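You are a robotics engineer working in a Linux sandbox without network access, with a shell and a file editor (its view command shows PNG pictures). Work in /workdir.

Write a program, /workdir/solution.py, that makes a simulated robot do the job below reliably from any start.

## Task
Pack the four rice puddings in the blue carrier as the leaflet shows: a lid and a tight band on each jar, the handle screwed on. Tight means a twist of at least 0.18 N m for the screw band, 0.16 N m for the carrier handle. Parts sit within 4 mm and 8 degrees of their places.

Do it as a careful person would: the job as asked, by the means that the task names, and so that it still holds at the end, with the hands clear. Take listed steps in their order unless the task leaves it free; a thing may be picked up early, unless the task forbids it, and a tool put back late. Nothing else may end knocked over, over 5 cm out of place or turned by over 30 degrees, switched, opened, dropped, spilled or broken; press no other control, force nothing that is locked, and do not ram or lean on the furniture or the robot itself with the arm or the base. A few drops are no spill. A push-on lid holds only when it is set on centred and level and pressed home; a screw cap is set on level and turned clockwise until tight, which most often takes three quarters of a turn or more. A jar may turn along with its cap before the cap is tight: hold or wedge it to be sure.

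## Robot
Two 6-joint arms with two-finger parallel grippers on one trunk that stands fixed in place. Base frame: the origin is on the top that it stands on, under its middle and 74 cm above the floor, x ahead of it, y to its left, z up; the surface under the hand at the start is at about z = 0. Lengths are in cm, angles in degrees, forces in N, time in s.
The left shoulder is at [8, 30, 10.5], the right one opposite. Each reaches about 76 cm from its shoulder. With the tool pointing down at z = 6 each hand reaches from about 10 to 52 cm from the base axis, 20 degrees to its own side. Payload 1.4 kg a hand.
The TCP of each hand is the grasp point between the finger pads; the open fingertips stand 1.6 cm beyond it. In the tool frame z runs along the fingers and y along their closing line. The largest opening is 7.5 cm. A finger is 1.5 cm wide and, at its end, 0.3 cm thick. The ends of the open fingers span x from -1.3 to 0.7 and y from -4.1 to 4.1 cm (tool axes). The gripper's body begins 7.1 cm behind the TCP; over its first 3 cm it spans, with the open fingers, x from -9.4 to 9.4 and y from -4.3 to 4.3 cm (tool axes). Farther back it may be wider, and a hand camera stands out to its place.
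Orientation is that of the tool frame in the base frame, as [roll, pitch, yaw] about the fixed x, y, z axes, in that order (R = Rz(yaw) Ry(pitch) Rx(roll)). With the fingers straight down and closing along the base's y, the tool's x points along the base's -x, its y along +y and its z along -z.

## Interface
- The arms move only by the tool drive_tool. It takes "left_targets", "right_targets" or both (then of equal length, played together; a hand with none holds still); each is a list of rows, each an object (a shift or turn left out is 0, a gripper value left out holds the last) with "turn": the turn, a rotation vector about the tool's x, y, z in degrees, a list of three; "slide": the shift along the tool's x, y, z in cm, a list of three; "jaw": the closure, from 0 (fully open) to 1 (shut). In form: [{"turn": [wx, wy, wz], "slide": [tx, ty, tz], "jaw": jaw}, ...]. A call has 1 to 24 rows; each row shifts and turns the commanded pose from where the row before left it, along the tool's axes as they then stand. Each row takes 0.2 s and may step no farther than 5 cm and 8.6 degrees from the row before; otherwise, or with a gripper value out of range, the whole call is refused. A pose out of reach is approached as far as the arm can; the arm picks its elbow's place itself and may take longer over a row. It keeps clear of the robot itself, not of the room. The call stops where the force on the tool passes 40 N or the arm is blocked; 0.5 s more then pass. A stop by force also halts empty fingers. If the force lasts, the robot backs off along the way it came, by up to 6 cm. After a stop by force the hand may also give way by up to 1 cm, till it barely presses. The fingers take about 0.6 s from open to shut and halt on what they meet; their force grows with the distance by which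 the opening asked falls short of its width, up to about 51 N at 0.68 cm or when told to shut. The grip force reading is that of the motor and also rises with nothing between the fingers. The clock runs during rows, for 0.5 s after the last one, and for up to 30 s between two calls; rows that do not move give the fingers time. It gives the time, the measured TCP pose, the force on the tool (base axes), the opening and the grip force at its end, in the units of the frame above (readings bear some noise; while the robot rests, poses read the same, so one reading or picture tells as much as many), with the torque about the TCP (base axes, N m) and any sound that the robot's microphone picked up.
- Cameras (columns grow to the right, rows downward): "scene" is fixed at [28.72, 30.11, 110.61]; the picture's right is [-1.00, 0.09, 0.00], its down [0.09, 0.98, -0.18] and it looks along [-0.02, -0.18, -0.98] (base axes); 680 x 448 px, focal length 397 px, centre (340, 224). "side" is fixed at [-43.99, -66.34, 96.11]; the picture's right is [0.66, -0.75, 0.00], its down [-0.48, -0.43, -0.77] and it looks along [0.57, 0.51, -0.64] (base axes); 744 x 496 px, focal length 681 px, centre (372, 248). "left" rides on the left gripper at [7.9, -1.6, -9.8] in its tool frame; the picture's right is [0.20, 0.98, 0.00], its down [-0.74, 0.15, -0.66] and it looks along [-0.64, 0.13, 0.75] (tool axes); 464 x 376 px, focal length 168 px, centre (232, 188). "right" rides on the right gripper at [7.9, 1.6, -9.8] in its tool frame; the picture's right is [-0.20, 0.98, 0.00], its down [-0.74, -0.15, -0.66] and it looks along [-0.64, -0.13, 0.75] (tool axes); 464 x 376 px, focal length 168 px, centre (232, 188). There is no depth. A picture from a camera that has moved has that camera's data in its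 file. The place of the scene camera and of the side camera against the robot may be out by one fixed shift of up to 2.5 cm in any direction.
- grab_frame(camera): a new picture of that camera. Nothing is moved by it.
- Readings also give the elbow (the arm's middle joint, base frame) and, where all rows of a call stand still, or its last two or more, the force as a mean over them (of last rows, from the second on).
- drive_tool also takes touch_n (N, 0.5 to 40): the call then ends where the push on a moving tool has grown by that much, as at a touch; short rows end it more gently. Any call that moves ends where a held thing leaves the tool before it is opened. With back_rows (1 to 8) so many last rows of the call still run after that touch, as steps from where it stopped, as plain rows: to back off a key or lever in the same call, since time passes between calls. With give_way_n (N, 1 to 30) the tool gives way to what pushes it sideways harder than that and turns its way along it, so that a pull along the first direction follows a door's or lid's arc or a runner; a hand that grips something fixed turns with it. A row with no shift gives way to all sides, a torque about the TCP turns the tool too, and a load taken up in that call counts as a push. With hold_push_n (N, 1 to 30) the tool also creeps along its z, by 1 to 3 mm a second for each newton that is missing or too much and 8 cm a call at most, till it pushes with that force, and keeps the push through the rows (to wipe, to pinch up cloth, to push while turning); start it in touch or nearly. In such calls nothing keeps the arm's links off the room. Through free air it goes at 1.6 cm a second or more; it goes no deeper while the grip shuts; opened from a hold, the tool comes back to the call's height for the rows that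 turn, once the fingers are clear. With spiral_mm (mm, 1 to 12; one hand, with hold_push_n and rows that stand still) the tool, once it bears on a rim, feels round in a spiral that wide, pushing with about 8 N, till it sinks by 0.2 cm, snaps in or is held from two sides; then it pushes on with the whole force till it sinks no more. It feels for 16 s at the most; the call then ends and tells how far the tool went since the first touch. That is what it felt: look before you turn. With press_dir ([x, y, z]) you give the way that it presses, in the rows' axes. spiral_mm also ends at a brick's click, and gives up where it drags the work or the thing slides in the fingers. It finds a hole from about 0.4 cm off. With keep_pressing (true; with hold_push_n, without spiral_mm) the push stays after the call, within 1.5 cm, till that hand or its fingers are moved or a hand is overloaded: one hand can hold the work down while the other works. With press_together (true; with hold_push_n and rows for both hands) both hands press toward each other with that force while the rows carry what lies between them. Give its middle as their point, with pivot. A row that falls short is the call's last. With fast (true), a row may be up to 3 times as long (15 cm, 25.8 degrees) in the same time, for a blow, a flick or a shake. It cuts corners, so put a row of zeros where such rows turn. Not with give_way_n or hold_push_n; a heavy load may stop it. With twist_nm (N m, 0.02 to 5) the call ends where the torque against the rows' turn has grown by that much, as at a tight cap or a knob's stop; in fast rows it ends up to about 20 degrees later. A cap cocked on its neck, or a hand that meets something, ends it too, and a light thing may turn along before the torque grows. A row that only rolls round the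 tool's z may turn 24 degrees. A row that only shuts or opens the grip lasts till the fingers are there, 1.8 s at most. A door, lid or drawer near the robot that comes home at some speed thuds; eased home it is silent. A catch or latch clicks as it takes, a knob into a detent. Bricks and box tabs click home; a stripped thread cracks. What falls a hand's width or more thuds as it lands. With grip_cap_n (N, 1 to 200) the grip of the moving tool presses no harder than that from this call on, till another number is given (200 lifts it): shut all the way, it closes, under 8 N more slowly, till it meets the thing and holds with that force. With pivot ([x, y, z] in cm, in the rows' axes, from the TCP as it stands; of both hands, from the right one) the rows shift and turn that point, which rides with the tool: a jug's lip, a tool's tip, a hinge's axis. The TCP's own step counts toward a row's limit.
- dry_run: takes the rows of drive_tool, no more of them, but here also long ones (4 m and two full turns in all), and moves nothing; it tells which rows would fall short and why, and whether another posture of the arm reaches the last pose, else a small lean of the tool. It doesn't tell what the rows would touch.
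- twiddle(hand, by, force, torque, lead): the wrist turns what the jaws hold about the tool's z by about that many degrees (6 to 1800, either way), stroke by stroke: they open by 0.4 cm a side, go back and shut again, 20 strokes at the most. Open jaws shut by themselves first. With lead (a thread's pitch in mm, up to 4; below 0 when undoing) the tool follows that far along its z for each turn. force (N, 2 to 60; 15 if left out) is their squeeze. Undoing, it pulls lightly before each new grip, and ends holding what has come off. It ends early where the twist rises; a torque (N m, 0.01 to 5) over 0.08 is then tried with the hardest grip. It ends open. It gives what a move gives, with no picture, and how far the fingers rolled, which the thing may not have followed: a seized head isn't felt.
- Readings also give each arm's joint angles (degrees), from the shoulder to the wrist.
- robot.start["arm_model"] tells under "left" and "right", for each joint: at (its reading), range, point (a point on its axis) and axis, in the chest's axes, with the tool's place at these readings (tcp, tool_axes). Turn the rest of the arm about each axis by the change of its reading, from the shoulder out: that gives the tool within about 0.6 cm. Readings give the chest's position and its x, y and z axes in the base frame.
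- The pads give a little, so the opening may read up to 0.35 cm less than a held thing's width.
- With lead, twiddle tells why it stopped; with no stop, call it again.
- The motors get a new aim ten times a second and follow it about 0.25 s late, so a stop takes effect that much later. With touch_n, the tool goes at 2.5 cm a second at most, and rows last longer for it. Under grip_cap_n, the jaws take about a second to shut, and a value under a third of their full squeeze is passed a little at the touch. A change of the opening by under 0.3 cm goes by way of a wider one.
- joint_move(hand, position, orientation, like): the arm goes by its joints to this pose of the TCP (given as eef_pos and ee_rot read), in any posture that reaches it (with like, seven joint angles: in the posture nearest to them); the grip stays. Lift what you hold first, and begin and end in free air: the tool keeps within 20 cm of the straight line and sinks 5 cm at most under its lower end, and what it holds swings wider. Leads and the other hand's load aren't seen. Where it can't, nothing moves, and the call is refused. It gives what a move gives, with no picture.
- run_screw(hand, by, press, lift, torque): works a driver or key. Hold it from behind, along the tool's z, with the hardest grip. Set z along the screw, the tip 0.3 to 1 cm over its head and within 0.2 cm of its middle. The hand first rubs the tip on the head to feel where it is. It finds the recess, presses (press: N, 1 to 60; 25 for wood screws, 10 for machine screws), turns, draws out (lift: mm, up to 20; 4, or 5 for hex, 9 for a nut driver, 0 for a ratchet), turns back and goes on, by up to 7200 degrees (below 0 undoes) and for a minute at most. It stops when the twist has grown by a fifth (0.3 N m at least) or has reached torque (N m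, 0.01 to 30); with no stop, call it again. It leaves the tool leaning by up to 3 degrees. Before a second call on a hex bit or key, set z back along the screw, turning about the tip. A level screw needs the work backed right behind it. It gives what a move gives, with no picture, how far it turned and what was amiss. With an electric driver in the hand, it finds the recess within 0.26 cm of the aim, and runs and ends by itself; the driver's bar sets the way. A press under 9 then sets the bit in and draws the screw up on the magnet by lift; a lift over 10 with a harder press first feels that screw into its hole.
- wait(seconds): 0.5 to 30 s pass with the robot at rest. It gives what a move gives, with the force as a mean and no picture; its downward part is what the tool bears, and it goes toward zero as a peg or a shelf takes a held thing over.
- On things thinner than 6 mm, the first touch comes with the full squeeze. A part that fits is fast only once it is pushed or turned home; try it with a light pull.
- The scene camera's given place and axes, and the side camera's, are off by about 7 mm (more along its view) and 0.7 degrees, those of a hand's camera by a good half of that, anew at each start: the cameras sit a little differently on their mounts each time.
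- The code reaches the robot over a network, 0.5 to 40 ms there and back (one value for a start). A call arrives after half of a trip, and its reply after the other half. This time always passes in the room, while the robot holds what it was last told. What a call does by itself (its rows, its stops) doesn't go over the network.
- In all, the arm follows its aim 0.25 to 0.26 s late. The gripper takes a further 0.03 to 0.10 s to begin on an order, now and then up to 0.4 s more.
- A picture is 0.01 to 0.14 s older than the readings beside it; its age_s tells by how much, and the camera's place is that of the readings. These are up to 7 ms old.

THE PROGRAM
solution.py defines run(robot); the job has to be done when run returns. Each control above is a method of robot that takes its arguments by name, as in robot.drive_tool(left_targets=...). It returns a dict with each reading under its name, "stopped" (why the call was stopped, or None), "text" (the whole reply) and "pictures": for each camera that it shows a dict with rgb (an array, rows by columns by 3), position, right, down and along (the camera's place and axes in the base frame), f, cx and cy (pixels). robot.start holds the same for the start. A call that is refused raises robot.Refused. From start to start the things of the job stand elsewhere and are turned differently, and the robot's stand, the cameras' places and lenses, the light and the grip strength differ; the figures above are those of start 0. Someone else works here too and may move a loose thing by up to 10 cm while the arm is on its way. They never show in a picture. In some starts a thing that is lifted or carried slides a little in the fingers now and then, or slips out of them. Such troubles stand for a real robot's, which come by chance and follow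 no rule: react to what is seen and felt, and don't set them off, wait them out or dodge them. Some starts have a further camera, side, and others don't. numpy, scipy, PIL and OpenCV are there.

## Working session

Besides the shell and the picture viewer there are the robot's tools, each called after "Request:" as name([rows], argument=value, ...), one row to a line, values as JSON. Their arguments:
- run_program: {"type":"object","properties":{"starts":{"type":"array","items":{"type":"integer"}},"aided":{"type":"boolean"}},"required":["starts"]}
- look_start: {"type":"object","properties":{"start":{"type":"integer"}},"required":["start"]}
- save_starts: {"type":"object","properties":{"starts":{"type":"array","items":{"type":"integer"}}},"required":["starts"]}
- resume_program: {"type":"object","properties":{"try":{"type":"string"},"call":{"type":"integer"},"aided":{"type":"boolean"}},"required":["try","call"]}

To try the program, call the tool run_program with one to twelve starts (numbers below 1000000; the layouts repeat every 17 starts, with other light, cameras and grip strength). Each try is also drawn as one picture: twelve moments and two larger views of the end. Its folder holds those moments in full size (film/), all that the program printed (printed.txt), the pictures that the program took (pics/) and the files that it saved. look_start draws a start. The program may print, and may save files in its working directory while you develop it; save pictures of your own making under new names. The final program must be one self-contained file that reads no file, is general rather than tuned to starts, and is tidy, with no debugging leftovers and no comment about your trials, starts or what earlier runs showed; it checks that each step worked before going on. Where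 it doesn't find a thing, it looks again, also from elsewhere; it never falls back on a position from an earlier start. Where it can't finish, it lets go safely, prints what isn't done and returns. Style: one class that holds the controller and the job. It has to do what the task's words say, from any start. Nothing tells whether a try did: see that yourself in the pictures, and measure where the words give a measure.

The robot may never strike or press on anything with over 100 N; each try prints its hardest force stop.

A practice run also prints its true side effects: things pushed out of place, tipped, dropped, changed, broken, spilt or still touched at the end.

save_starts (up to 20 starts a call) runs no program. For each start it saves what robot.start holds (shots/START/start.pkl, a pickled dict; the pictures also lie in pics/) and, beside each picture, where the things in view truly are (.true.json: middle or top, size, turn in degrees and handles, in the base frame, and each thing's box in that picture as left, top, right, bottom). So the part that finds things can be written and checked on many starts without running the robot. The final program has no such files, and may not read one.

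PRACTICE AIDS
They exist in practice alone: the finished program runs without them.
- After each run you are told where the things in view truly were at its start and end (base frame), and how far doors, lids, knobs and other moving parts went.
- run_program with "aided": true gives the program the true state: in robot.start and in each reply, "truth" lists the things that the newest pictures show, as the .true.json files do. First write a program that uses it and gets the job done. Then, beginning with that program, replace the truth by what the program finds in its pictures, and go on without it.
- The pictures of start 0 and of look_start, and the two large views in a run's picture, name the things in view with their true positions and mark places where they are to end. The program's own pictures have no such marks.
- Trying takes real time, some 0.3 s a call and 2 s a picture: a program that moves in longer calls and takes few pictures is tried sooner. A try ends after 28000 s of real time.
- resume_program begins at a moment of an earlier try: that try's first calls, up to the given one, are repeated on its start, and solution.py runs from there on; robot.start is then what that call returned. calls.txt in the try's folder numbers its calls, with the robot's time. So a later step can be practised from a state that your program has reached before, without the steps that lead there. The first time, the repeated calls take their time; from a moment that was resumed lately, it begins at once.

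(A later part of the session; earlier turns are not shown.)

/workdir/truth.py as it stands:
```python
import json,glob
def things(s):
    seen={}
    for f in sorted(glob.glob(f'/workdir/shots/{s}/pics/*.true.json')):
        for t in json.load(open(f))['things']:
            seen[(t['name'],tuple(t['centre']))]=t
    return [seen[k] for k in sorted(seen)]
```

View /workdir/v/a.png

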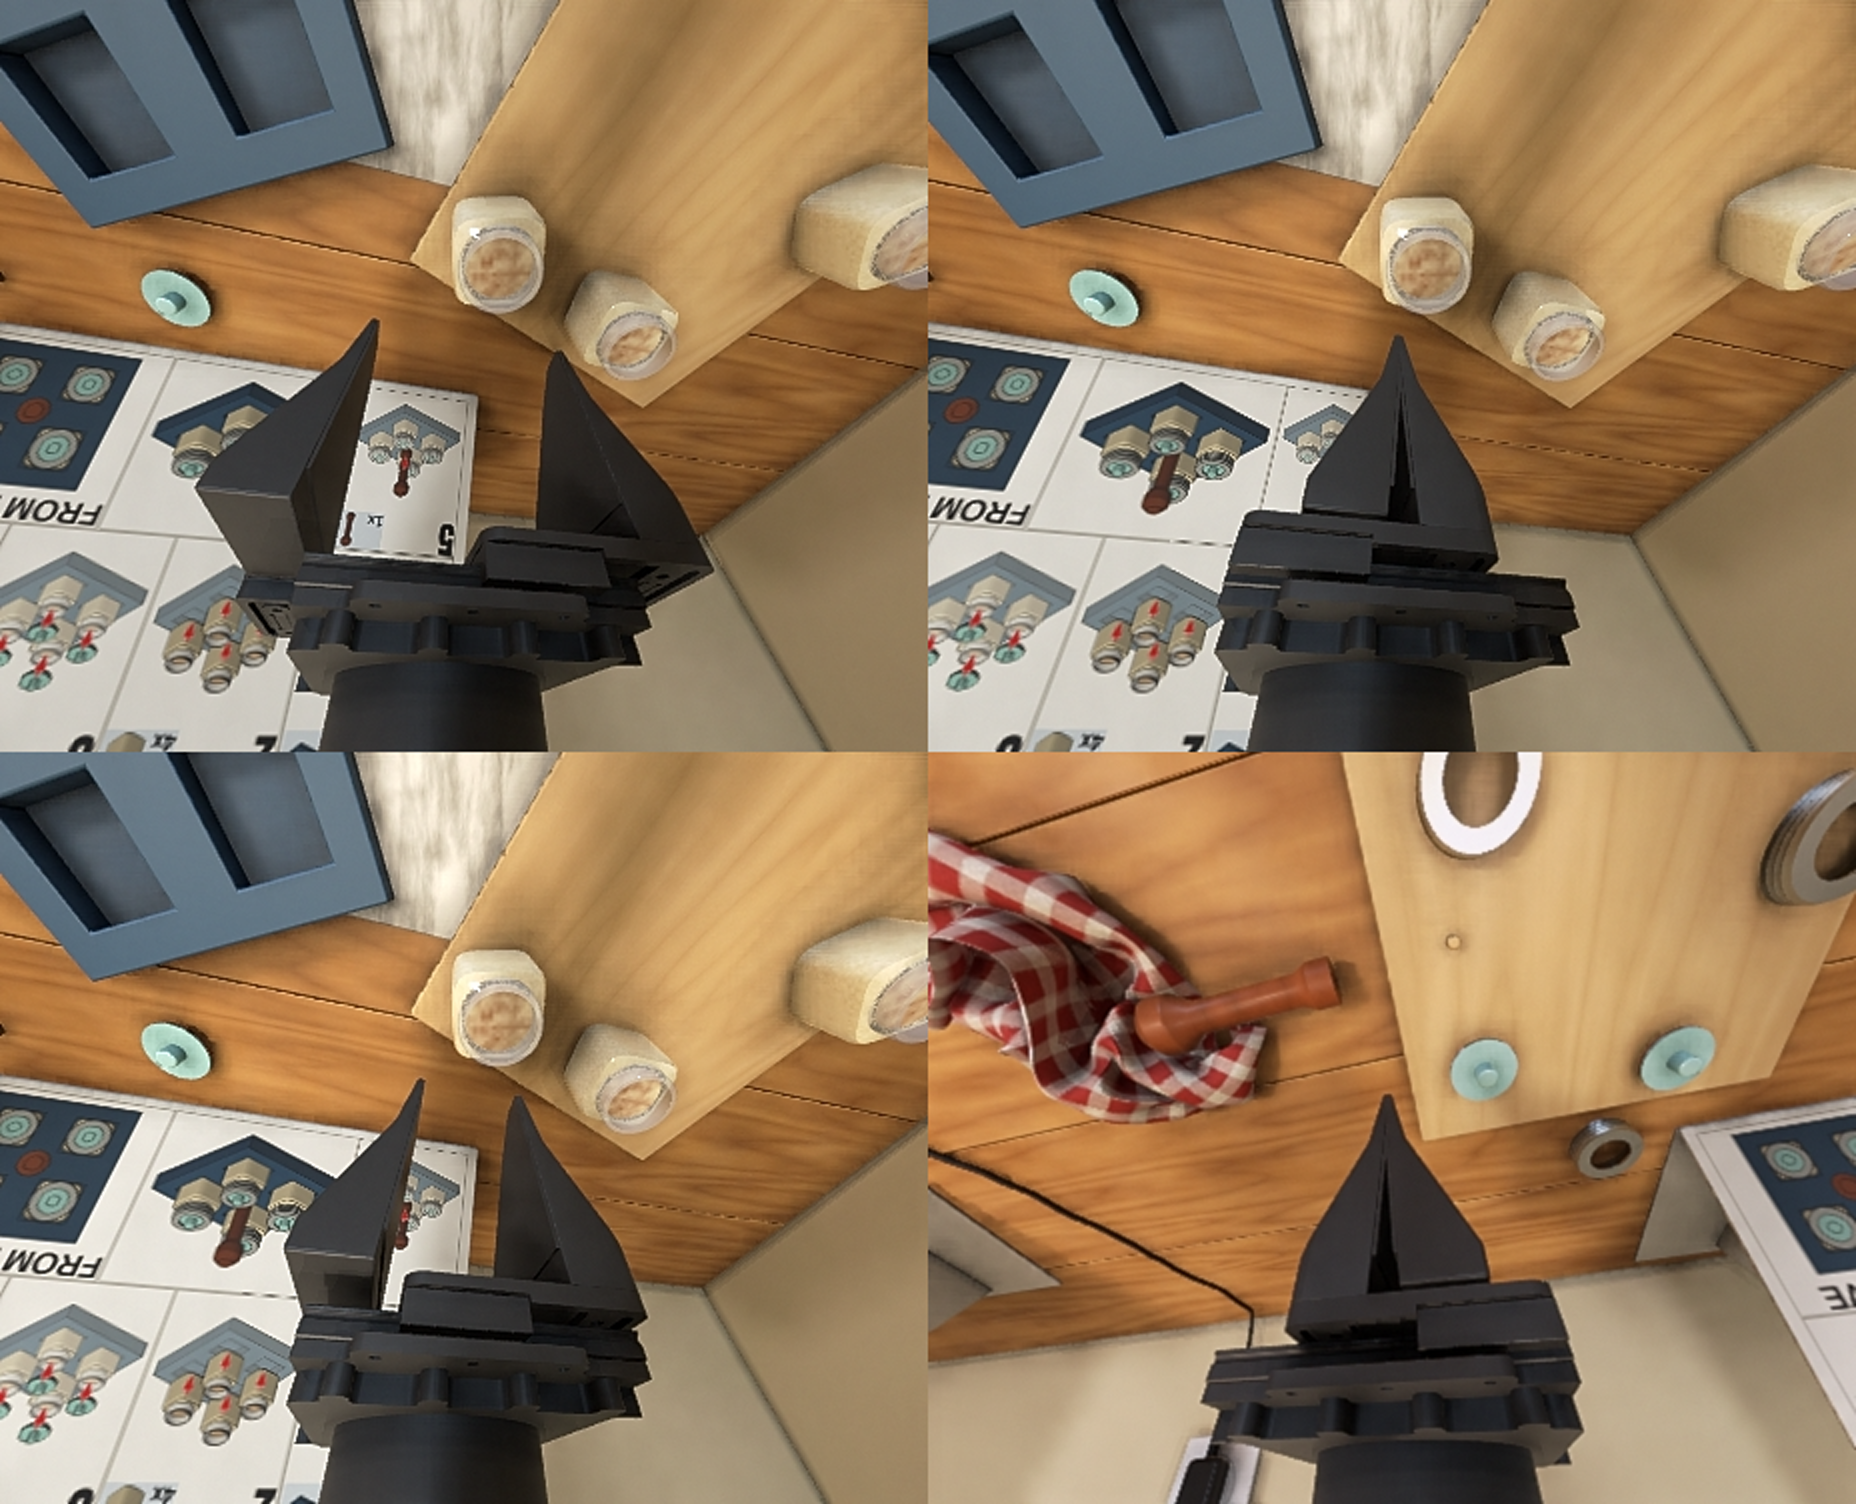

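```bash
cd /workdir
cat > kin.py <<'E'
import numpy as np
from scipy.spatial.transform import Rotation as Rot
SIDE={'left':1.0,'right':-1.0}
def rx(a): c,s=np.cos(a),np.sin(a); return np.array([[1,0,0],[0,c,-s],[0,s,c]])
def ry(a): c,s=np.cos(a),np.sin(a); return np.array([[c,0,s],[0,1,0],[-s,0,c]])
def rz(a): c,s=np.cos(a),np.sin(a); return np.array([[c,-s,0],[s,c,0],[0,0,1]])
def pose(R=np.eye(3),p=(0,0,0)):
    T=np.eye(4); T[:3,:3]=R; T[:3,3]=p; return T
def inv(T): return pose(T[:3,:3].T,-T[:3,:3].T@T[:3,3])
def rotvec(R): return Rot.from_matrix(R).as_rotvec()
def expm(v): return Rot.from_rotvec(v).as_matrix()
def apply(T,P): return P@T[:3,:3].T+T[:3,3]
TOOL=np.array([[0,0,1],[0,1,0],[-1,0,0.]])
LO=np.radians([-140,-85,-85,-85,-85,-115]); HI=np.radians([140,115,82,85,85,115])
def joints(hand,a):
    s=SIDE[hand]
    return np.radians([-s*a[0],a[1],a[3]-90,a[4],s*(a[5]-90),-s*a[6]])
def frames(hand,q):
    T=pose(rz(q[0]),(6,30*SIDE[hand],10.5)); F=[T]
    for R,p in ((ry(q[1]),(2,0,0)),(ry(q[2]),(0,0,26.4)),(ry(q[3]),(24.5,0,6)),(rz(q[4]),(7.4,0,0)),(rx(q[5]),(0,0,0)),(TOOL,(16.63,0,-4.4))):
        T=T@pose(R,p); F.append(T)
    return F
def fk(hand,q): return frames(hand,q)[-1]
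def ik(hand,T):
    R=T[:3,:3]; W=T[:3,3]-16.63*R[:,2]-4.4*R[:,0]-(6,30*SIDE[hand],10.5)
    q0=np.arctan2(W[1],W[0]); M=rz(-q0)@R@TOOL.T
    q4=np.arcsin(np.clip(M[1,0],-1,1)); ph=np.arctan2(-M[2,0],M[0,0]); q5=np.arctan2(-M[1,2],M[1,1])
    r=np.hypot(W[0],W[1])-2-7.4*np.cos(ph); z=W[2]+7.4*np.sin(ph)
    L=np.hypot(24.5,6); d=np.hypot(r,z); c=(d*d-26.4**2-L*L)/(2*26.4*L)
    if abs(c)>0.99: return None
    e=np.arccos(c); q1=np.arctan2(r,z)-np.arctan2(L*np.sin(e),26.4+L*np.cos(e)); q2=e-np.arctan2(24.5,6)
    return np.array([q0,q1,q2,ph-q1-q2,q4,q5])
def read_pose(r,h): return pose(Rot.from_euler('xyz',r[h+'_ee_rot'],degrees=True).as_matrix(),r[h+'_eef_pos'])
def cam_pose(p):
    U,_,V=np.linalg.svd(np.array([p['right'],p['down'],p['along']],float).T)
    return pose(U@V,p['position'])
E
python3 -c "
from kin import *
import pickle
np.set_printoptions(precision=3,suppress=True)
for s in (0,1,6,13):
  d=pickle.load(open(f'shots/{s}/start.pkl','rb'))
  for h in SIDE:
    q=joints(h,d[h+'_joint angles']); T=read_pose(d,h)
    E=inv(T)@fk(h,q); M=inv(T)@cam_pose(d['pictures'][h])
    print(E[:3,3],np.degrees(rotvec(E[:3,:3])),np.degrees(ik(h,T)-q),M[:3,3],np.degrees(rotvec(M[:3,:3])))
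"
cat > exp1.py <<'E'
import pickle
def run(robot):
    rng=np.random.default_rng(1); r=robot.start; log=[]
    car=[t for t in r['truth'] if t['name']=='jar carrier'][0]
    C=apply(pose(rz(np.radians(car['yaw'])),car['centre']),np.array([[a,b,2] for a in(-9.5,9.5) for b in(-9.5,9.5)]))
    def rows(h,qa,qb):
        for n in range(1,60):
            Ts=[fk(h,qa+(qb-qa)*i/n) for i in range(n+1)]
            D=[inv(a)@b for a,b in zip(Ts,Ts[1:])]
            out=[{'turn':np.degrees(rotvec(d[:3,:3])).tolist(),'slide':d[:3,3].tolist()} for d in D]
            if all(np.linalg.norm(o['turn'])<8.4 and np.linalg.norm(o['slide'])<4.5 for o in out): return out,Ts
    for h in SIDE:
        M=inv(read_pose(robot.start,h))@cam_pose(robot.start['pictures'][h])
        pts=np.array([[0,4,1.6],[0,-4,1.6],M[:3,3]+(1.5,0,1.5),[-9,5,-7],[-9,-5,-7]])
        q=ik(h,read_pose(r,h)); home=np.radians([0,0,-10,75,0,0])
        def go(qb):
            nonlocal q,r
            out,Ts=rows(h,q,qb)
            for i in range(0,len(out),24): r=robot.drive_tool(**{h+'_targets':out[i:i+24]})
            E=inv(fk(h,qb))@read_pose(r,h)
            print(h,len(out),r['t'],r['stopped'],np.degrees(qb).round(0),'dq',np.degrees(joints(h,r[h+'_joint angles'])-qb).round(1),np.sign(qb-q),E[:3,3].round(2),np.degrees(rotvec(E[:3,:3])).round(1),[k+str(v) for k,v in r.items() if 'reach' in k])
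            qa=q; q=qb; return qa
        go(home)
        for k in range(30):
            for it in range(200000):
                qb=rng.uniform(np.radians([-80,-30,-65,10,-60,-108]),np.radians([80,70,50,80,60,108]))
                T=fk(h,qb)
                if not(13<T[2,3]<30 and 16<T[0,3]<42 and T[1,3]*SIDE[h]>-14 and T[2,2]<-0.6): continue
                c=apply(inv(T@M),C)
                if c[:,2].min()<5 or c[:,2].mean()>32: continue
                uv=c[:,:2]/c[:,2:]*167.7+(232,188)
                if uv[:,0].min()<0 or uv[:,0].max()>464 or uv[:,1].min()<0 or uv[:,1].max()>230: continue
                if all(apply(t,pts)[:,2].min()>11.5 and apply(t,pts)[:,0].max()<50 for t in rows(h,q,qb)[1]): break
            qa=go(qb)
            p=robot.grab_frame(camera=h)['pictures'][h]
            e={'h':h,'r':{a:b for a,b in r.items() if a not in('pictures','truth','text')},'p':p,'qa':qa,'qc':qb}
            if k<4: e['scene']=robot.grab_frame(camera='scene')['pictures']['scene']; e['side']=robot.grab_frame(camera='side')['pictures']['side']
            log.append(e)
        go(home)
    pickle.dump((car,log),open('cal.pkl','wb'))
E
cat kin.py exp1.py > solution.py
```

```text
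[-0.01  -0.024 -0.029] [ 0.092 -0.098  0.   ] [-0.004  0.074 -0.023  0.048  0.091 -0.004] [ 7.864 -1.624 -9.778] [-34.429 -28.     74.668]
[ 0.025  0.021 -0.021] [0.005 0.003 0.   ] [-0.033  0.054 -0.03  -0.028  0.005 -0.033] [ 7.826  1.565 -9.868] [-29.572 -36.222  96.789]
[ 0.01  -0.003  0.044] [-0.01   0.102 -0.001] [ 0.009 -0.073 -0.013 -0.016 -0.009  0.009] [ 7.834 -1.651 -9.786] [-34.393 -27.832  74.772]
[-0.011 -0.02   0.008] [ 0.09  -0.102 -0.001] [-0.009  0.08  -0.116  0.138  0.089 -0.009] [ 7.98   1.652 -9.846] [-29.5   -36.225  96.883]
[-0.    -0.025 -0.045] [-0.008 -0.099  0.   ] [ 0.04   0.093 -0.015  0.021 -0.008  0.04 ] [ 7.897 -1.654 -9.791] [-34.345 -28.013  74.771]
[-0.026 -0.021  0.015] [ 0.015 -0.011  0.001] [-0.014 -0.055  0.026  0.048  0.    -0.015] [ 7.819  1.758 -9.895] [-29.422 -36.258  96.908]
[-0.03   0.027 -0.015] [-0.009 -0.099 -0.1  ] [-0.048  0.025  0.014  0.059 -0.011  0.052] [ 7.884 -1.621 -9.785] [-34.226 -27.975  74.707]
[ 0.032 -0.001 -0.025] [-0.034 -0.019  0.002] [ 0.058  0.02   0.035 -0.072 -0.034  0.056] [ 7.724  1.644 -9.888] [-29.415 -36.26   96.858]
```

Request:
run_program(starts=[3,11], aided=true)

```text
start 3: the program ran to its end; ended at 173 s after 140 calls; force stops 0; side effects: none; picture: runs/003_start3/film.png
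truly, at the start (base frame, cm): jar carrier middle [36.7, 3.5, 2.0], turned -97.0 degrees; pudding jar middle [47.2, 31.4, 4.3], turned -89.0 degrees; pudding jar lid middle [39.0, -15.0, 2.1], turned -167.0 degrees; pudding jar middle [28.7, 43.8, 4.3], turned -26.0 degrees; pudding jar lid middle [33.8, -22.3, 2.1], turned 54.0 degrees; pudding jar middle [38.3, 18.7, 4.1], turned 39.0 degrees; pudding jar lid middle [34.6, -31.3, 2.1], turned 69.0 degrees; pudding jar middle [48.6, 43.1, 4.3], turned -42.0 degrees; pudding jar lid middle [21.9, -4.8, 1.1], turned -179.0 degrees; screw band middle [47.8, -27.0, 1.8], turned -171.0 degrees; screw band middle [44.5, -40.0, 1.8], turned 111.0 degrees; screw band middle [26.3, -37.1, 1.8], turned 122.0 degrees; screw band middle [24.7, -26.5, 1.8], turned 86.0 degrees; carrier handle middle [16.3, -18.6, 1.6], turned 175.0 degrees; pudding board middle [34.3, 33.3, 0.5], turned -94.0 degrees; lid board middle [35.1, -27.3, 1.0], turned -94.0 degrees
truly, at the end (base frame, cm): jar carrier middle [36.7, 3.5, 2.0], turned -97.0 degrees; pudding jar middle [47.2, 31.4, 4.3], turned -89.0 degrees; pudding jar lid middle [39.0, -15.0, 2.1], turned -167.0 degrees; pudding jar middle [28.7, 43.8, 4.3], turned -26.0 degrees; pudding jar lid middle [33.8, -22.3, 2.1], turned 54.0 degrees; pudding jar middle [38.3, 18.7, 4.1], turned 39.0 degrees; pudding jar lid middle [34.6, -31.3, 2.1], turned 69.0 degrees; pudding jar middle [48.6, 43.1, 4.3], turned -42.0 degrees; pudding jar lid middle [21.9, -4.8, 1.1], turned -179.0 degrees; screw band middle [47.8, -27.0, 1.8], turned -171.0 degrees; screw band middle [44.5, -40.0, 1.8], turned 111.0 degrees; screw band middle [26.3, -37.1, 1.8], turned 122.0 degrees; screw band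 middle [24.7, -26.5, 1.8], turned 86.0 degrees; carrier handle middle [16.3, -18.6, 1.6], turned 175.0 degrees; lid board middle [35.1, -27.3, 1.0], turned -94.0 degrees; pudding board middle [34.3, 33.3, 0.5], turned -94.0 degrees
[-1.  1. -1.  1.  1.  1.] [ 0.17  0.08 -0.11] [-0.5  0.1 -0.3] []
right 22 130.1 None [ 73.  23.  -8.  63. -47. -25.] dq [ 0.   0.2 -0.9  0.6  0.   0.5] [ 1.  1.  1. -1. -1. -1.] [-0.1  -0.19 -0.22] [ 0.  -0.1  0.6] []
right 6 131.9 None [ 38.   2.   6.  46.   2. -48.] dq [ 0.2  0.3  0.3 -0.4 -0.   0.1] [-1. -1.  1. -1.  1. -1.] [-0.05  0.12  0.3 ] [-0.2  0.  -0.1] []
right 5 133.6 None [69. 11. -7. 67. -7.  7.] dq [ 0.2 -0.1 -0.1 -0.   0.1  0.1] [ 1.  1. -1.  1. -1.  1.] [-0.04  0.17 -0.1 ] [-0.2 -0.2 -0.1] []
right 12 136.7 None [ 68.  10.  15.  30. -34. -87.] dq [ 0.4  0.2 -0.2  0.2  0.1  0.1] [-1. -1.  1. -1. -1. -1.] [-0.37 -0.04 -0.06] [ 0.  -0.4 -0.3] []
right 14 140.1 None [ 69.  -1.   4.  80. -34.  42.] dq [ 0.1  0.6 -0.1  0.  -0.   0.2] [ 1. -1. -1.  1. -1.  1.] [0.02 0.18 0.19] [ 0.3  0.3 -0.1] []
right 4 141.4 None [ 37. -15.  24.  56. -22. -14.] dq [-0.2  0.1  0.2 -0.4 -0.1 -0.2] [-1. -1.  1. -1.  1. -1.] [-0.01 -0.13  0.13] [ 0.2 -0.   0.1] []
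right 3 142.6 None [ 36. -12.  27.  43.  -5.  -4.] dq [ 0.6  0.1 -0.7  0.5 -0.4  0.1] [-1.  1.  1. -1.  1.  1.] [-0.21  0.19 -0.16] [ 0.1 -0.1 -0.4] []
right 15 146.3 None [ 26.   6. -10.  76.  17. 101.] dq [ 0.4 -0.   0.1 -0.4 -0.2  0.2] [-1.  1. -1.  1.  1.  1.] [0.19 0.06 0.08] [-0.2 -0.  -0.3] []
right 18 150.6 None [ 16.  -2.  11.  48.  19. -51.] dq [ 0.5  0.4 -0.5  0.2 -0.3  0.5] [-1. -1.  1. -1.  1. -1.] [-0.17  0.09  0.13] [-0.2  0.3  0.1] []
right 15 154.2 None [  70.   -1.    4.   79.  -26. -106.] dq [-0.4  0.4  0.2 -0.2  0.2  0.3] [ 1.  1. -1.  1. -1. -1.] [-0.01  0.05  0.34] [-0.5 -0.4  0.5] []
right 16 158.0 None [ 41.  16. -11.  78.   8.  -9.] dq [ 0.3 -0.3  0.3 -0.2 -0.1  0. ] [-1.  1. -1. -1.  1.  1.] [ 0.01  0.18 -0.07] [ 0.1 -0.1 -0.4] []
right 5 159.7 None [ 25.  11.  -6.  60.  17. -51.] dq [ 0.4  0.4 -0.6  0.4 -0.1  0.4] [-1. -1.  1. -1.  1. -1.] [-0.19  0.15  0.1 ] [-0.4  0.2  0.1] []
right 17 163.7 None [ 45.  -3.   9.  64.  15. 102.] dq [-0.2  0.2 -0.2 -0.2  0.1 -0.4] [ 1. -1.  1.  1. -1.  1.] [-0.06  0.16  0.04] [-0.2  0.  -0.2] []
right 12 166.7 None [ 45.  11. -20.  76.   8.   8.] dq [ 0.  -0.3  0.3 -0.4  0.1  0.2] [ 1.  1. -1.  1. -1. -1.] [-0.06  0.06 -0.07] [-0.1 -0.4  0.1] []
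right 11 169.5 None [ 21.  -7.  12.  45.  31. -85.] dq [ 0.4  0.2 -0.3  0.4 -0.5  0.3] [-1. -1.  1. -1.  1. -1.] [-0.12  0.08  0.04] [-0.3  0.2  0.2] []
right 14 172.9 None [  0.   0. -10.  75.   0.   0.] dq [ 0.3 -0.4  0.7 -0.7  0.3 -0.1] [-1.  1. -1.  1. -1.  1.] [0.01 0.25 0.06] [-0.4 -0.4 -0.5] []

start 11: the program ran to its end; ended at 183 s after 143 calls; force stops 0; side effects: none; picture: runs/003_start11/film.png
truly, at the start (base frame, cm): jar carrier middle [35.5, 3.0, 2.0], turned -90.0 degrees; pudding jar middle [20.7, 11.4, 3.3], turned -116.0 degrees; pudding jar lid middle [48.9, -13.2, 2.1], turned -19.0 degrees; pudding jar middle [29.6, 46.9, 3.9], turned 93.0 degrees; pudding jar lid middle [55.3, -24.5, 1.1], turned 129.0 degrees; pudding jar middle [18.7, 37.2, 3.8], turned 144.0 degrees; pudding jar lid middle [39.1, -13.1, 2.1], turned 66.0 degrees; pudding jar middle [30.3, 23.6, 4.3], turned 8.0 degrees; pudding jar lid middle [17.4, -9.8, 1.1], turned -64.0 degrees; screw band middle [33.2, -30.4, 1.8], turned 60.0 degrees; screw band middle [15.6, -21.8, 0.8], turned -147.0 degrees; screw band middle [30.6, -15.3, 1.8], turned 88.0 degrees; screw band middle [24.2, -36.5, 1.8], turned -53.0 degrees; carrier handle middle [41.3, -47.1, 1.7], turned 4.0 degrees; pudding board middle [35.5, 32.0, 0.5], turned -90.0 degrees; lid board middle [35.5, -26.0, 1.0], turned -90.0 degrees
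truly, at the end (base frame, cm): jar carrier middle [35.5, 3.0, 2.0], turned -90.0 degrees; pudding jar middle [20.7, 11.4, 3.3], turned -116.0 degrees; pudding jar lid middle [48.9, -13.2, 2.1], turned -19.0 degrees; pudding jar middle [29.6, 46.9, 3.9], turned 93.0 degrees; pudding jar lid middle [55.3, -24.5, 1.1], turned 129.0 degrees; pudding jar middle [18.7, 37.2, 3.8], turned 144.0 degrees; pudding jar lid middle [39.1, -13.1, 2.1], turned 66.0 degrees; pudding jar middle [30.3, 23.6, 4.3], turned 8.0 degrees; pudding jar lid middle [17.4, -9.8, 1.1], turned -64.0 degrees; screw band middle [33.2, -30.4, 1.8], turned 60.0 degrees; screw band middle [15.6, -21.8, 0.8], turned -147.0 degrees; screw band middle [30.6, -15.3, 1.8], turned 88.0 degrees; screw band middle [24.2, -36.5, 1.8], turned -53.0 degrees; carrier handle middle [41.3, -47.1, 1.7], turned 4.0 degrees; lid board middle [35.5, -26.0, 1.0], turned -90.0 degrees; pudding board middle [35.5, 32.0, 0.5], turned -90.0 degrees
[-1.  1. -1.  1.  1.  1.] [ 0.03 -0.05  0.06] [-0.2 -0.2 -0.7] []
right 20 135.7 None [ 34.   5.   0.  62.  -3. -52.] dq [-0.1  0.4 -0.3  0.5  0.3  0.4] [ 1. -1.  1. -1. -1. -1.] [0.05 0.16 0.15] [-0.7  0.2  0.5] []
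right 4 137.0 None [ 16.  -2.  11.  48.  19. -51.] dq [ 0.3  0.1 -0.2  0.1 -0.3 -0.4] [-1. -1.  1. -1.  1.  1.] [ 0.02 -0.    0.09] [ 0.   0.4 -0.5] []
right 15 140.6 None [  70.   -1.    4.   79.  -26. -106.] dq [-0.4  0.5  0.1  0.1  0.5  0.2] [ 1.  1. -1.  1. -1. -1.] [-0.09  0.05  0.36] [-0.5 -0.7  0.3] []
right 26 146.9 None [ 79.  -1.  16.  51. -36. 103.] dq [-0.2  0.1  0.1 -0.2  0.4 -0.5] [ 1.  1.  1. -1. -1.  1.] [-0.02 -0.06  0.11] [ 0.2  0.3 -0.4] []
right 13 150.0 None [ 41.  16. -11.  78.   8.  -9.] dq [ 0.1 -0.3  0.2 -0.2 -0.3  0.4] [-1.  1. -1.  1.  1. -1.] [ 0.02  0.06 -0.09] [ 0.3 -0.2  0.3] []
right 9 152.4 None [ 63.  -2.  12.  59. -11.  79.] dq [-0.1  0.5 -0.5  0.6 -0.   0.2] [ 1. -1.  1. -1. -1.  1.] [-0.    0.    0.02] [0.5 0.1 0.1] []
right 9 154.7 None [ 29. -13.  32.  51.  42. 107.] dq [ 0.3 -0.  -0.2  0.1 -0.6  0.3] [-1. -1.  1. -1.  1.  1.] [ 0.04 -0.02  0.06] [-0.  -0.4 -0.1] []
right 18 158.8 None [ 45. -12.  10.  72. -33. -10.] dq [-0.1  0.3  0.1  0.3  0.2  0.6] [ 1.  1. -1.  1. -1. -1.] [0.11 0.12 0.09] [-0.2  0.5  0.3] []
right 9 161.2 None [ 41. -30.  21.  68.  36. -32.] dq [ 0.2 -0.2 -0.1 -0.4 -0.6  0.8] [-1. -1.  1. -1.  1. -1.] [-0.11 -0.07 -0.06] [ 0.7 -0.1  0.4] []
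right 7 163.1 None [ 25.  11.  -6.  60.  17. -51.] dq [ 0.3 -0.7  0.7 -0.2 -0.1  0.4] [-1.  1. -1. -1. -1. -1.] [-0.01  0.33 -0.12] [0.1 0.  0.2] []
right 17 167.1 None [ 45.  -3.   9.  64.  15. 102.] dq [-0.1  0.2 -0.1 -0.2  0.1 -0. ] [ 1. -1.  1.  1. -1.  1.] [-0.03  0.12  0.08] [-0.1  0.   0.1] []
right 12 170.1 None [ 45.  11. -20.  76.   8.   8.] dq [-0.3 -0.2 -0.   0.1  0.5  0.2] [ 1.  1. -1.  1. -1. -1.] [-0.01  0.02 -0.18] [-0.4 -0.1  0.4] []
right 11 172.8 None [ 21.  -7.  12.  45.  31. -85.] dq [ 0.1  0.2 -0.3  0.4 -0.3  0.1] [-1. -1.  1. -1.  1. -1.] [0.   0.02 0.  ] [-0.2  0.2  0.3] []
right 12 175.9 None [ 69.  24. -33.  73. -10.  32.] dq [-0.1 -0.6  0.8 -0.4  0.1 -0.1] [ 1.  1. -1.  1. -1.  1.] [ 0.06 -0.11 -0.14] [-0.1 -0.1  0. ] []
right 16 179.7 None [  7.  -9.  26.  42.  45. 100.] dq [ 0.3  0.1 -0.2  0.3 -0.4 -0.1] [-1. -1.  1. -1.  1.  1.] [ 0.05 -0.06  0.1 ] [ 0.3 -0.3 -0.3] []
right 13 182.8 None [  0.   0. -10.  75.   0.   0.] dq [ 0.  -0.4  0.4 -0.1  0.1  0.3] [-1.  1. -1.  1. -1. -1.] [ 0.12  0.05 -0.1 ] [-0.1 -0.1  0.3] []
```

```bash
cd /workdir; ls runs/003_start3; python3 -c "
import cv2,numpy as np,pickle
car,log=pickle.load(open('runs/003_start3/cal.pkl','rb'))
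L=[e['p']['rgb'][:250,:,::-1] for e in log[::5]]
cv2.imwrite('v/a.png',cv2.resize(np.vstack([np.hstack(L[i:i+3]) for i in range(0,12,3)]),None,fx=1.4,fy=1.4,interpolation=cv2.INTER_CUBIC))"
```

```text
cal.pkl
calls.txt
film
film.png
pics
printed.txt
solution.py
```

View /workdir/v/a.png

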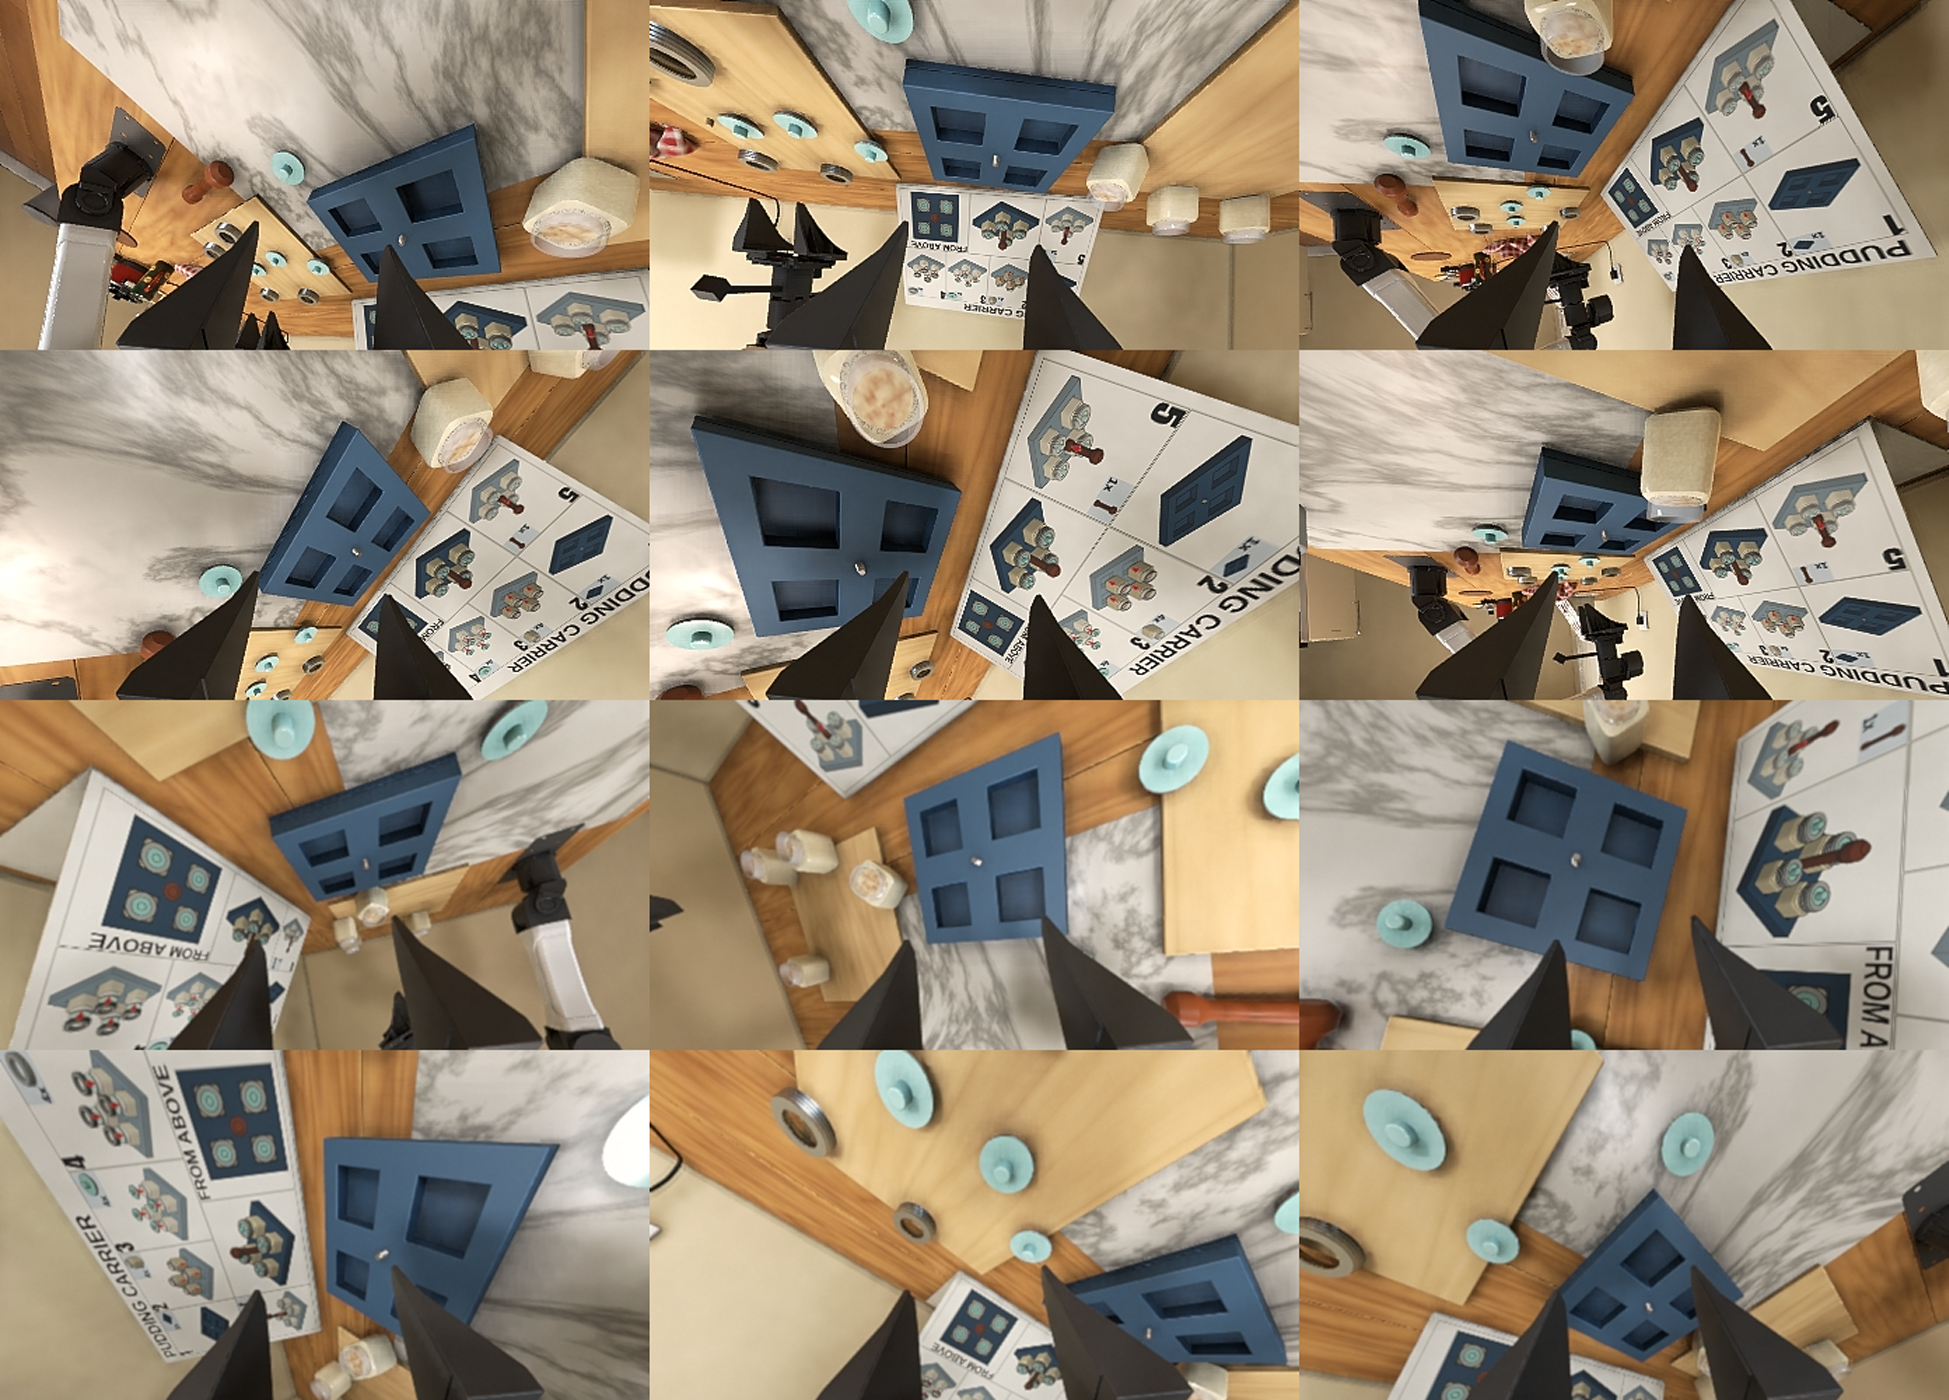

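```bash
cd /workdir; cat > calfit.py <<'E'
from kin import *
import cv2,pickle,sys
from scipy.optimize import least_squares
np.set_printoptions(precision=2,suppress=True,linewidth=200)
def segs(g,eye):
    H,pit,w,S=g; L=[];K=[]
    cs=np.array([[1,1],[-1,1],[-1,-1],[1,-1.]])
    ns=np.array([[0,1],[-1,0],[0,-1],[1,0.]])
    vis=ns@eye[:2]>S
    for i in range(4):
        a,b=cs[i]*S,cs[(i+1)%4]*S
        L.append([[*a,H],[*b,H]]);K.append(1 if vis[i] else 0)
        if vis[i]: L.append([[*a,0],[*b,0]]);K.append(2)
        if vis[i]!=vis[i-1]: L.append([[*a,0],[*a,H]] if not vis[i] else [[*a,H],[*a,0]]);K.append(0)
        for c in cs:
            L.append([[*(c*pit+cs[i]*w),H],[*(c*pit+cs[(i+1)%4]*w),H]]);K.append(3)
    return np.array(L),np.array(K)
def pts(g,eye):
    L,K=segs(g,eye); P=[];D=[];KK=[]
    for (a,b),k in zip(L,K):
        n=3 if a[2]!=b[2] else (8 if k==3 else 24); t=(np.arange(n)+1)/(n+1)
        P.append(a+(b-a)*t[:,None]); D.append(np.tile((b-a)/np.linalg.norm(b-a),(n,1))); KK+=[k]*n
    return np.vstack(P),np.vstack(D),np.array(KK)
def proj(T,P,f=167.7,c=(231.5,187.5),k1=0):
    X=apply(T,P); x=X[:,:2]/X[:,2:]; return x*(1+k1*(x**2).sum(1,keepdims=True))*f+c
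def match(img,T,g,rad):
    eye=inv(T)[:3,3]; P,D,K=pts(g,eye); u=proj(T,P); t=proj(T,P+0.01*D)-u; t/=np.linalg.norm(t,axis=1)[:,None]; n=np.c_[-t[:,1],t[:,0]]
    s=np.arange(-rad-1,rad+1.01,0.25); X=(u[:,None]+n[:,None]*s[None,:,None]).astype(np.float32)
    v=sum(cv2.remap(img,(X[...,0]+k*t[:,:1]).astype(np.float32),(X[...,1]+k*t[:,1:]).astype(np.float32),cv2.INTER_CUBIC) for k in(-1,0,1))/3
    d=v[:,8:]-v[:,:-8]; blue=(v[...,2]-v[...,0])/(v.sum(-1)+20)
    mag=np.linalg.norm(d,axis=2)
    sc=np.where((K%2==0)[:,None],mag*np.clip((blue[:,:-8]-blue[:,8:])/0.05,0,1)*(blue[:,:-8]>0.02),np.where((K==3)[:,None],d.sum(2)/1.7,mag)*(blue[:,:-8]>0.03)*(blue[:,8:]>0.05))
    j=sc.argmax(1); m=sc.max(1); x=u+n*s[4:-4][j][:,None]
    ok=(m>6)&(x[:,0]>3)&(x[:,0]<460)&(x[:,1]>3)&(x[:,1]<300)&(j>0)&(j<sc.shape[1]-1)
    return eye,ok,x,n,K
def fit(img,T,g,rads=(25,25,18,12,8,5,3,2,2)):
    for rad in rads:
        eye,ok,x,n,K=match(img,T,g,rad); P=pts(g,eye)[0]
        if rad>10: ok&=K%2==0
        f=lambda v:((proj(T@pose(expm(v[:3]),v[3:]),P)-x)*n).sum(1)[ok]
        s=least_squares(f,np.zeros(6),loss='cauchy',f_scale=rad/5); T=T@pose(expm(s.x[:3]),s.x[3:])
    return T,np.median(abs(s.fun)),ok.mean()
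if __name__=='__main__':
  for run in sys.argv[1:]:
    car,log=pickle.load(open(f'runs/{run}/cal.pkl','rb'))
    W=pose(rz(np.radians(car['yaw'])),(*car['centre'][:2],0)); g=np.array([3,4.5,2.85,9.5])
    for e in log:
        e['img']=e['p']['rgb'].astype(np.float32); e['T'],e['res'],e['ok']=fit(e['img'],inv(cam_pose(e['p']))@W,g)
    for it in range(3):
        G=[e for e in log if e['ok']>0.6][::2]; ms=[match(e['img'],e['T'],g,2.5) for e in G]
        def f(v):
            return np.concatenate([((proj(e['T']@pose(expm(v[6+6*i:9+6*i]),v[9+6*i:12+6*i]),pts([*v[:3],9.5],m[0])[0],f=167.7+v[3],k1=v[4])-m[2])*m[3]).sum(1)[m[1]&(m[4]!=2)] for i,(e,m) in enumerate(zip(G,ms))])
        from scipy.linalg import block_diag
        B=block_diag(*[np.ones(((m[1]&(m[4]!=2)).sum(),6)) for m in ms]); 
        def f2(v): v=v.copy(); v[0]=3; return f(v)
        s=least_squares(f2,np.r_[g[:3],0,0,0,np.zeros(6*len(G))],loss='cauchy',f_scale=0.4,jac_sparsity=np.hstack([np.ones((len(B),6)),B]),x_scale='jac',max_nfev=15); print(s.x[:5].round(4).tolist(),np.median(abs(s.fun))); g[1:3]=s.x[1:3]
        for e in log: e['T'],e['res'],e['ok']=fit(e['img'],e['T'],g,(4,2,2))
    ims=[]
    for e in log[::5]:
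        im=cv2.resize(e['p']['rgb'][:250,:,::-1],None,fx=1.5,fy=1.5)
        for T,c in((inv(cam_pose(e['p']))@W,(0,0,255)),(e['T'],(0,255,0))):
            for u in proj(T,pts(g,inv(T)[:3,3])[0]): cv2.circle(im,tuple(((u+.5)*1.5-.5).round().astype(int).tolist()),0,c,-1)
        ims.append(im)
    cv2.imwrite('v/a.png',np.vstack([np.hstack(ims[i:i+3]) for i in range(3,9,3)]))
    for e in log[::6]:
        E=inv(cam_pose(e['p']))@W@inv(e['T']); Tr=read_pose(e['r'],e['h']); M=inv(Tr)@cam_pose(e['p']); Et=M@E@inv(M)
        print(e['h'],'%.2f %.2f'%(e['res'],e['ok']),np.degrees(e['qc']).round(),'tcp err base',Tr[:3,:3]@Et[:3,3],'rot tool',np.degrees(rotvec(Et[:3,:3])))
    pickle.dump((W,[{k:(v if k!='p' else {a:b for a,b in v.items() if a!='rgb'}) for k,v in e.items() if k not in('img','scene','side')} for e in log]),open(f'runs/{run}/fit.pkl','wb'))
E
time python3 calfit.py 003_start11 003_start3
```

```text
[2.9652, 4.6217, 2.719, 0.2507, 0.0007] 0.17855337869604504
[2.9811, 4.6266, 2.7182, 0.0515, 0.0005] 0.1807539502902124
[2.9918, 4.6217, 2.722, 0.0554, -0.0001] 0.20461449888591748
left 0.23 0.88 [-63. -14.  15.  68.  16.  17.] tcp err base [-0.22  0.19  0.62] rot tool [-1.47  0.8   2.08]
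left 0.34 0.71 [-77. -11.  16.  59.  39. -55.] tcp err base [-1.58  2.97  2.53] rot tool [3.08 1.44 1.89]
left 0.24 1.00 [  2. -30.  29.  60. -34. -92.] tcp err base [-0.43 -0.05  0.57] rot tool [-0.1  -0.84  1.83]
left 0.24 0.99 [-50.   9. -11.  50.  15. -92.] tcp err base [-0.68 -0.28  0.26] rot tool [-0.2  -0.96  2.48]
left 0.28 1.00 [-41.  12. -12.  80.  -7.   8.] tcp err base [-0.12  0.23  0.77] rot tool [-1.57  1.06  1.84]
right 0.02 0.87 [ 72.   2.  11.  58. -33.  35.] tcp err base [ 0.29 -1.7  -0.33] rot tool [1.6  3.03 3.97]
right 0.04 0.75 [ 29. -22.  36.  26.  15. -94.] tcp err base [ 0.18 -1.55 -1.16] rot tool [-3.43 -0.17  6.96]
right 0.21 0.90 [ 69.  -1.   4.  80. -34.  42.] tcp err base [ 0.03 -1.57  0.22] rot tool [1.96 3.05 4.27]
right 0.29 0.72 [ 79.  -1.  16.  51. -36. 103.] tcp err base [-0.2   1.67  1.68] rot tool [ 8.51 -0.39  4.81]
right 0.02 0.89 [ 25.  11.  -6.  60.  17. -51.] tcp err base [-0.45 -1.41 -0.23] rot tool [-2.86  2.19  7.12]
[3.5126, 4.6224, 2.717, -0.0507, 0.0013] 0.19026436009705971
[2.8863, 4.6231, 2.7099, 0.1474, 0.0006] 0.18201050548251863
[2.9303, 4.6244, 2.7102, 0.0923, 0.0003] 0.181703759266888
left 0.25 0.94 [-44.  -3.   5.  71. -17.   5.] tcp err base [0.03 0.49 0.47] rot tool [-0.14  1.74 -0.07]
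left 0.24 0.93 [-35.  16. -15.  64. -12. -77.] tcp err base [-0.08  0.29  0.03] rot tool [-1.29  0.67  0.63]
left 0.21 0.82 [-74.  24. -19.  73.  15. -38.] tcp err base [ 0.24  0.68 -0.05] rot tool [-0.73  1.34  0.95]
left 0.49 0.78 [-32. -20.  25.  69.  -6.  89.] tcp err base [ 1.16  3.42 -0.55] rot tool [ 0.46 -5.01  0.6 ]
left 0.24 0.95 [-56.  11. -12.  68.  21.  60.] tcp err base [0.42 0.48 0.07] rot tool [ 1.56 -0.02  1.23]
right 0.23 0.91 [ 12.   4.   1.  64.  39. -61.] tcp err base [ 0.25 -0.23 -0.22] rot tool [-2.79  2.02  3.13]
right 0.03 0.91 [ 61.  16. -13.  67. -21.  65.] tcp err base [ 0.92 -1.46 -0.45] rot tool [ 3.37  0.78 -1.1 ]
right 0.25 0.90 [46.  6.  1. 68. -7. 11.] tcp err base [ 0.66 -1.13  0.17] rot tool [1.31 4.17 0.1 ]
right 0.24 0.52 [ 68.  10.  15.  30. -34. -87.] tcp err base [-2.63 -0.56 -0.87] rot tool [ 5.93 11.6  -6.02]
right 0.45 0.66 [  70.   -1.    4.   79.  -26. -106.] tcp err base [-4.47 -0.67 -0.83] rot tool [-4.69 14.93 -0.49]
real	0m28.816s
user	0m28.492s
sys	0m0.414s
```

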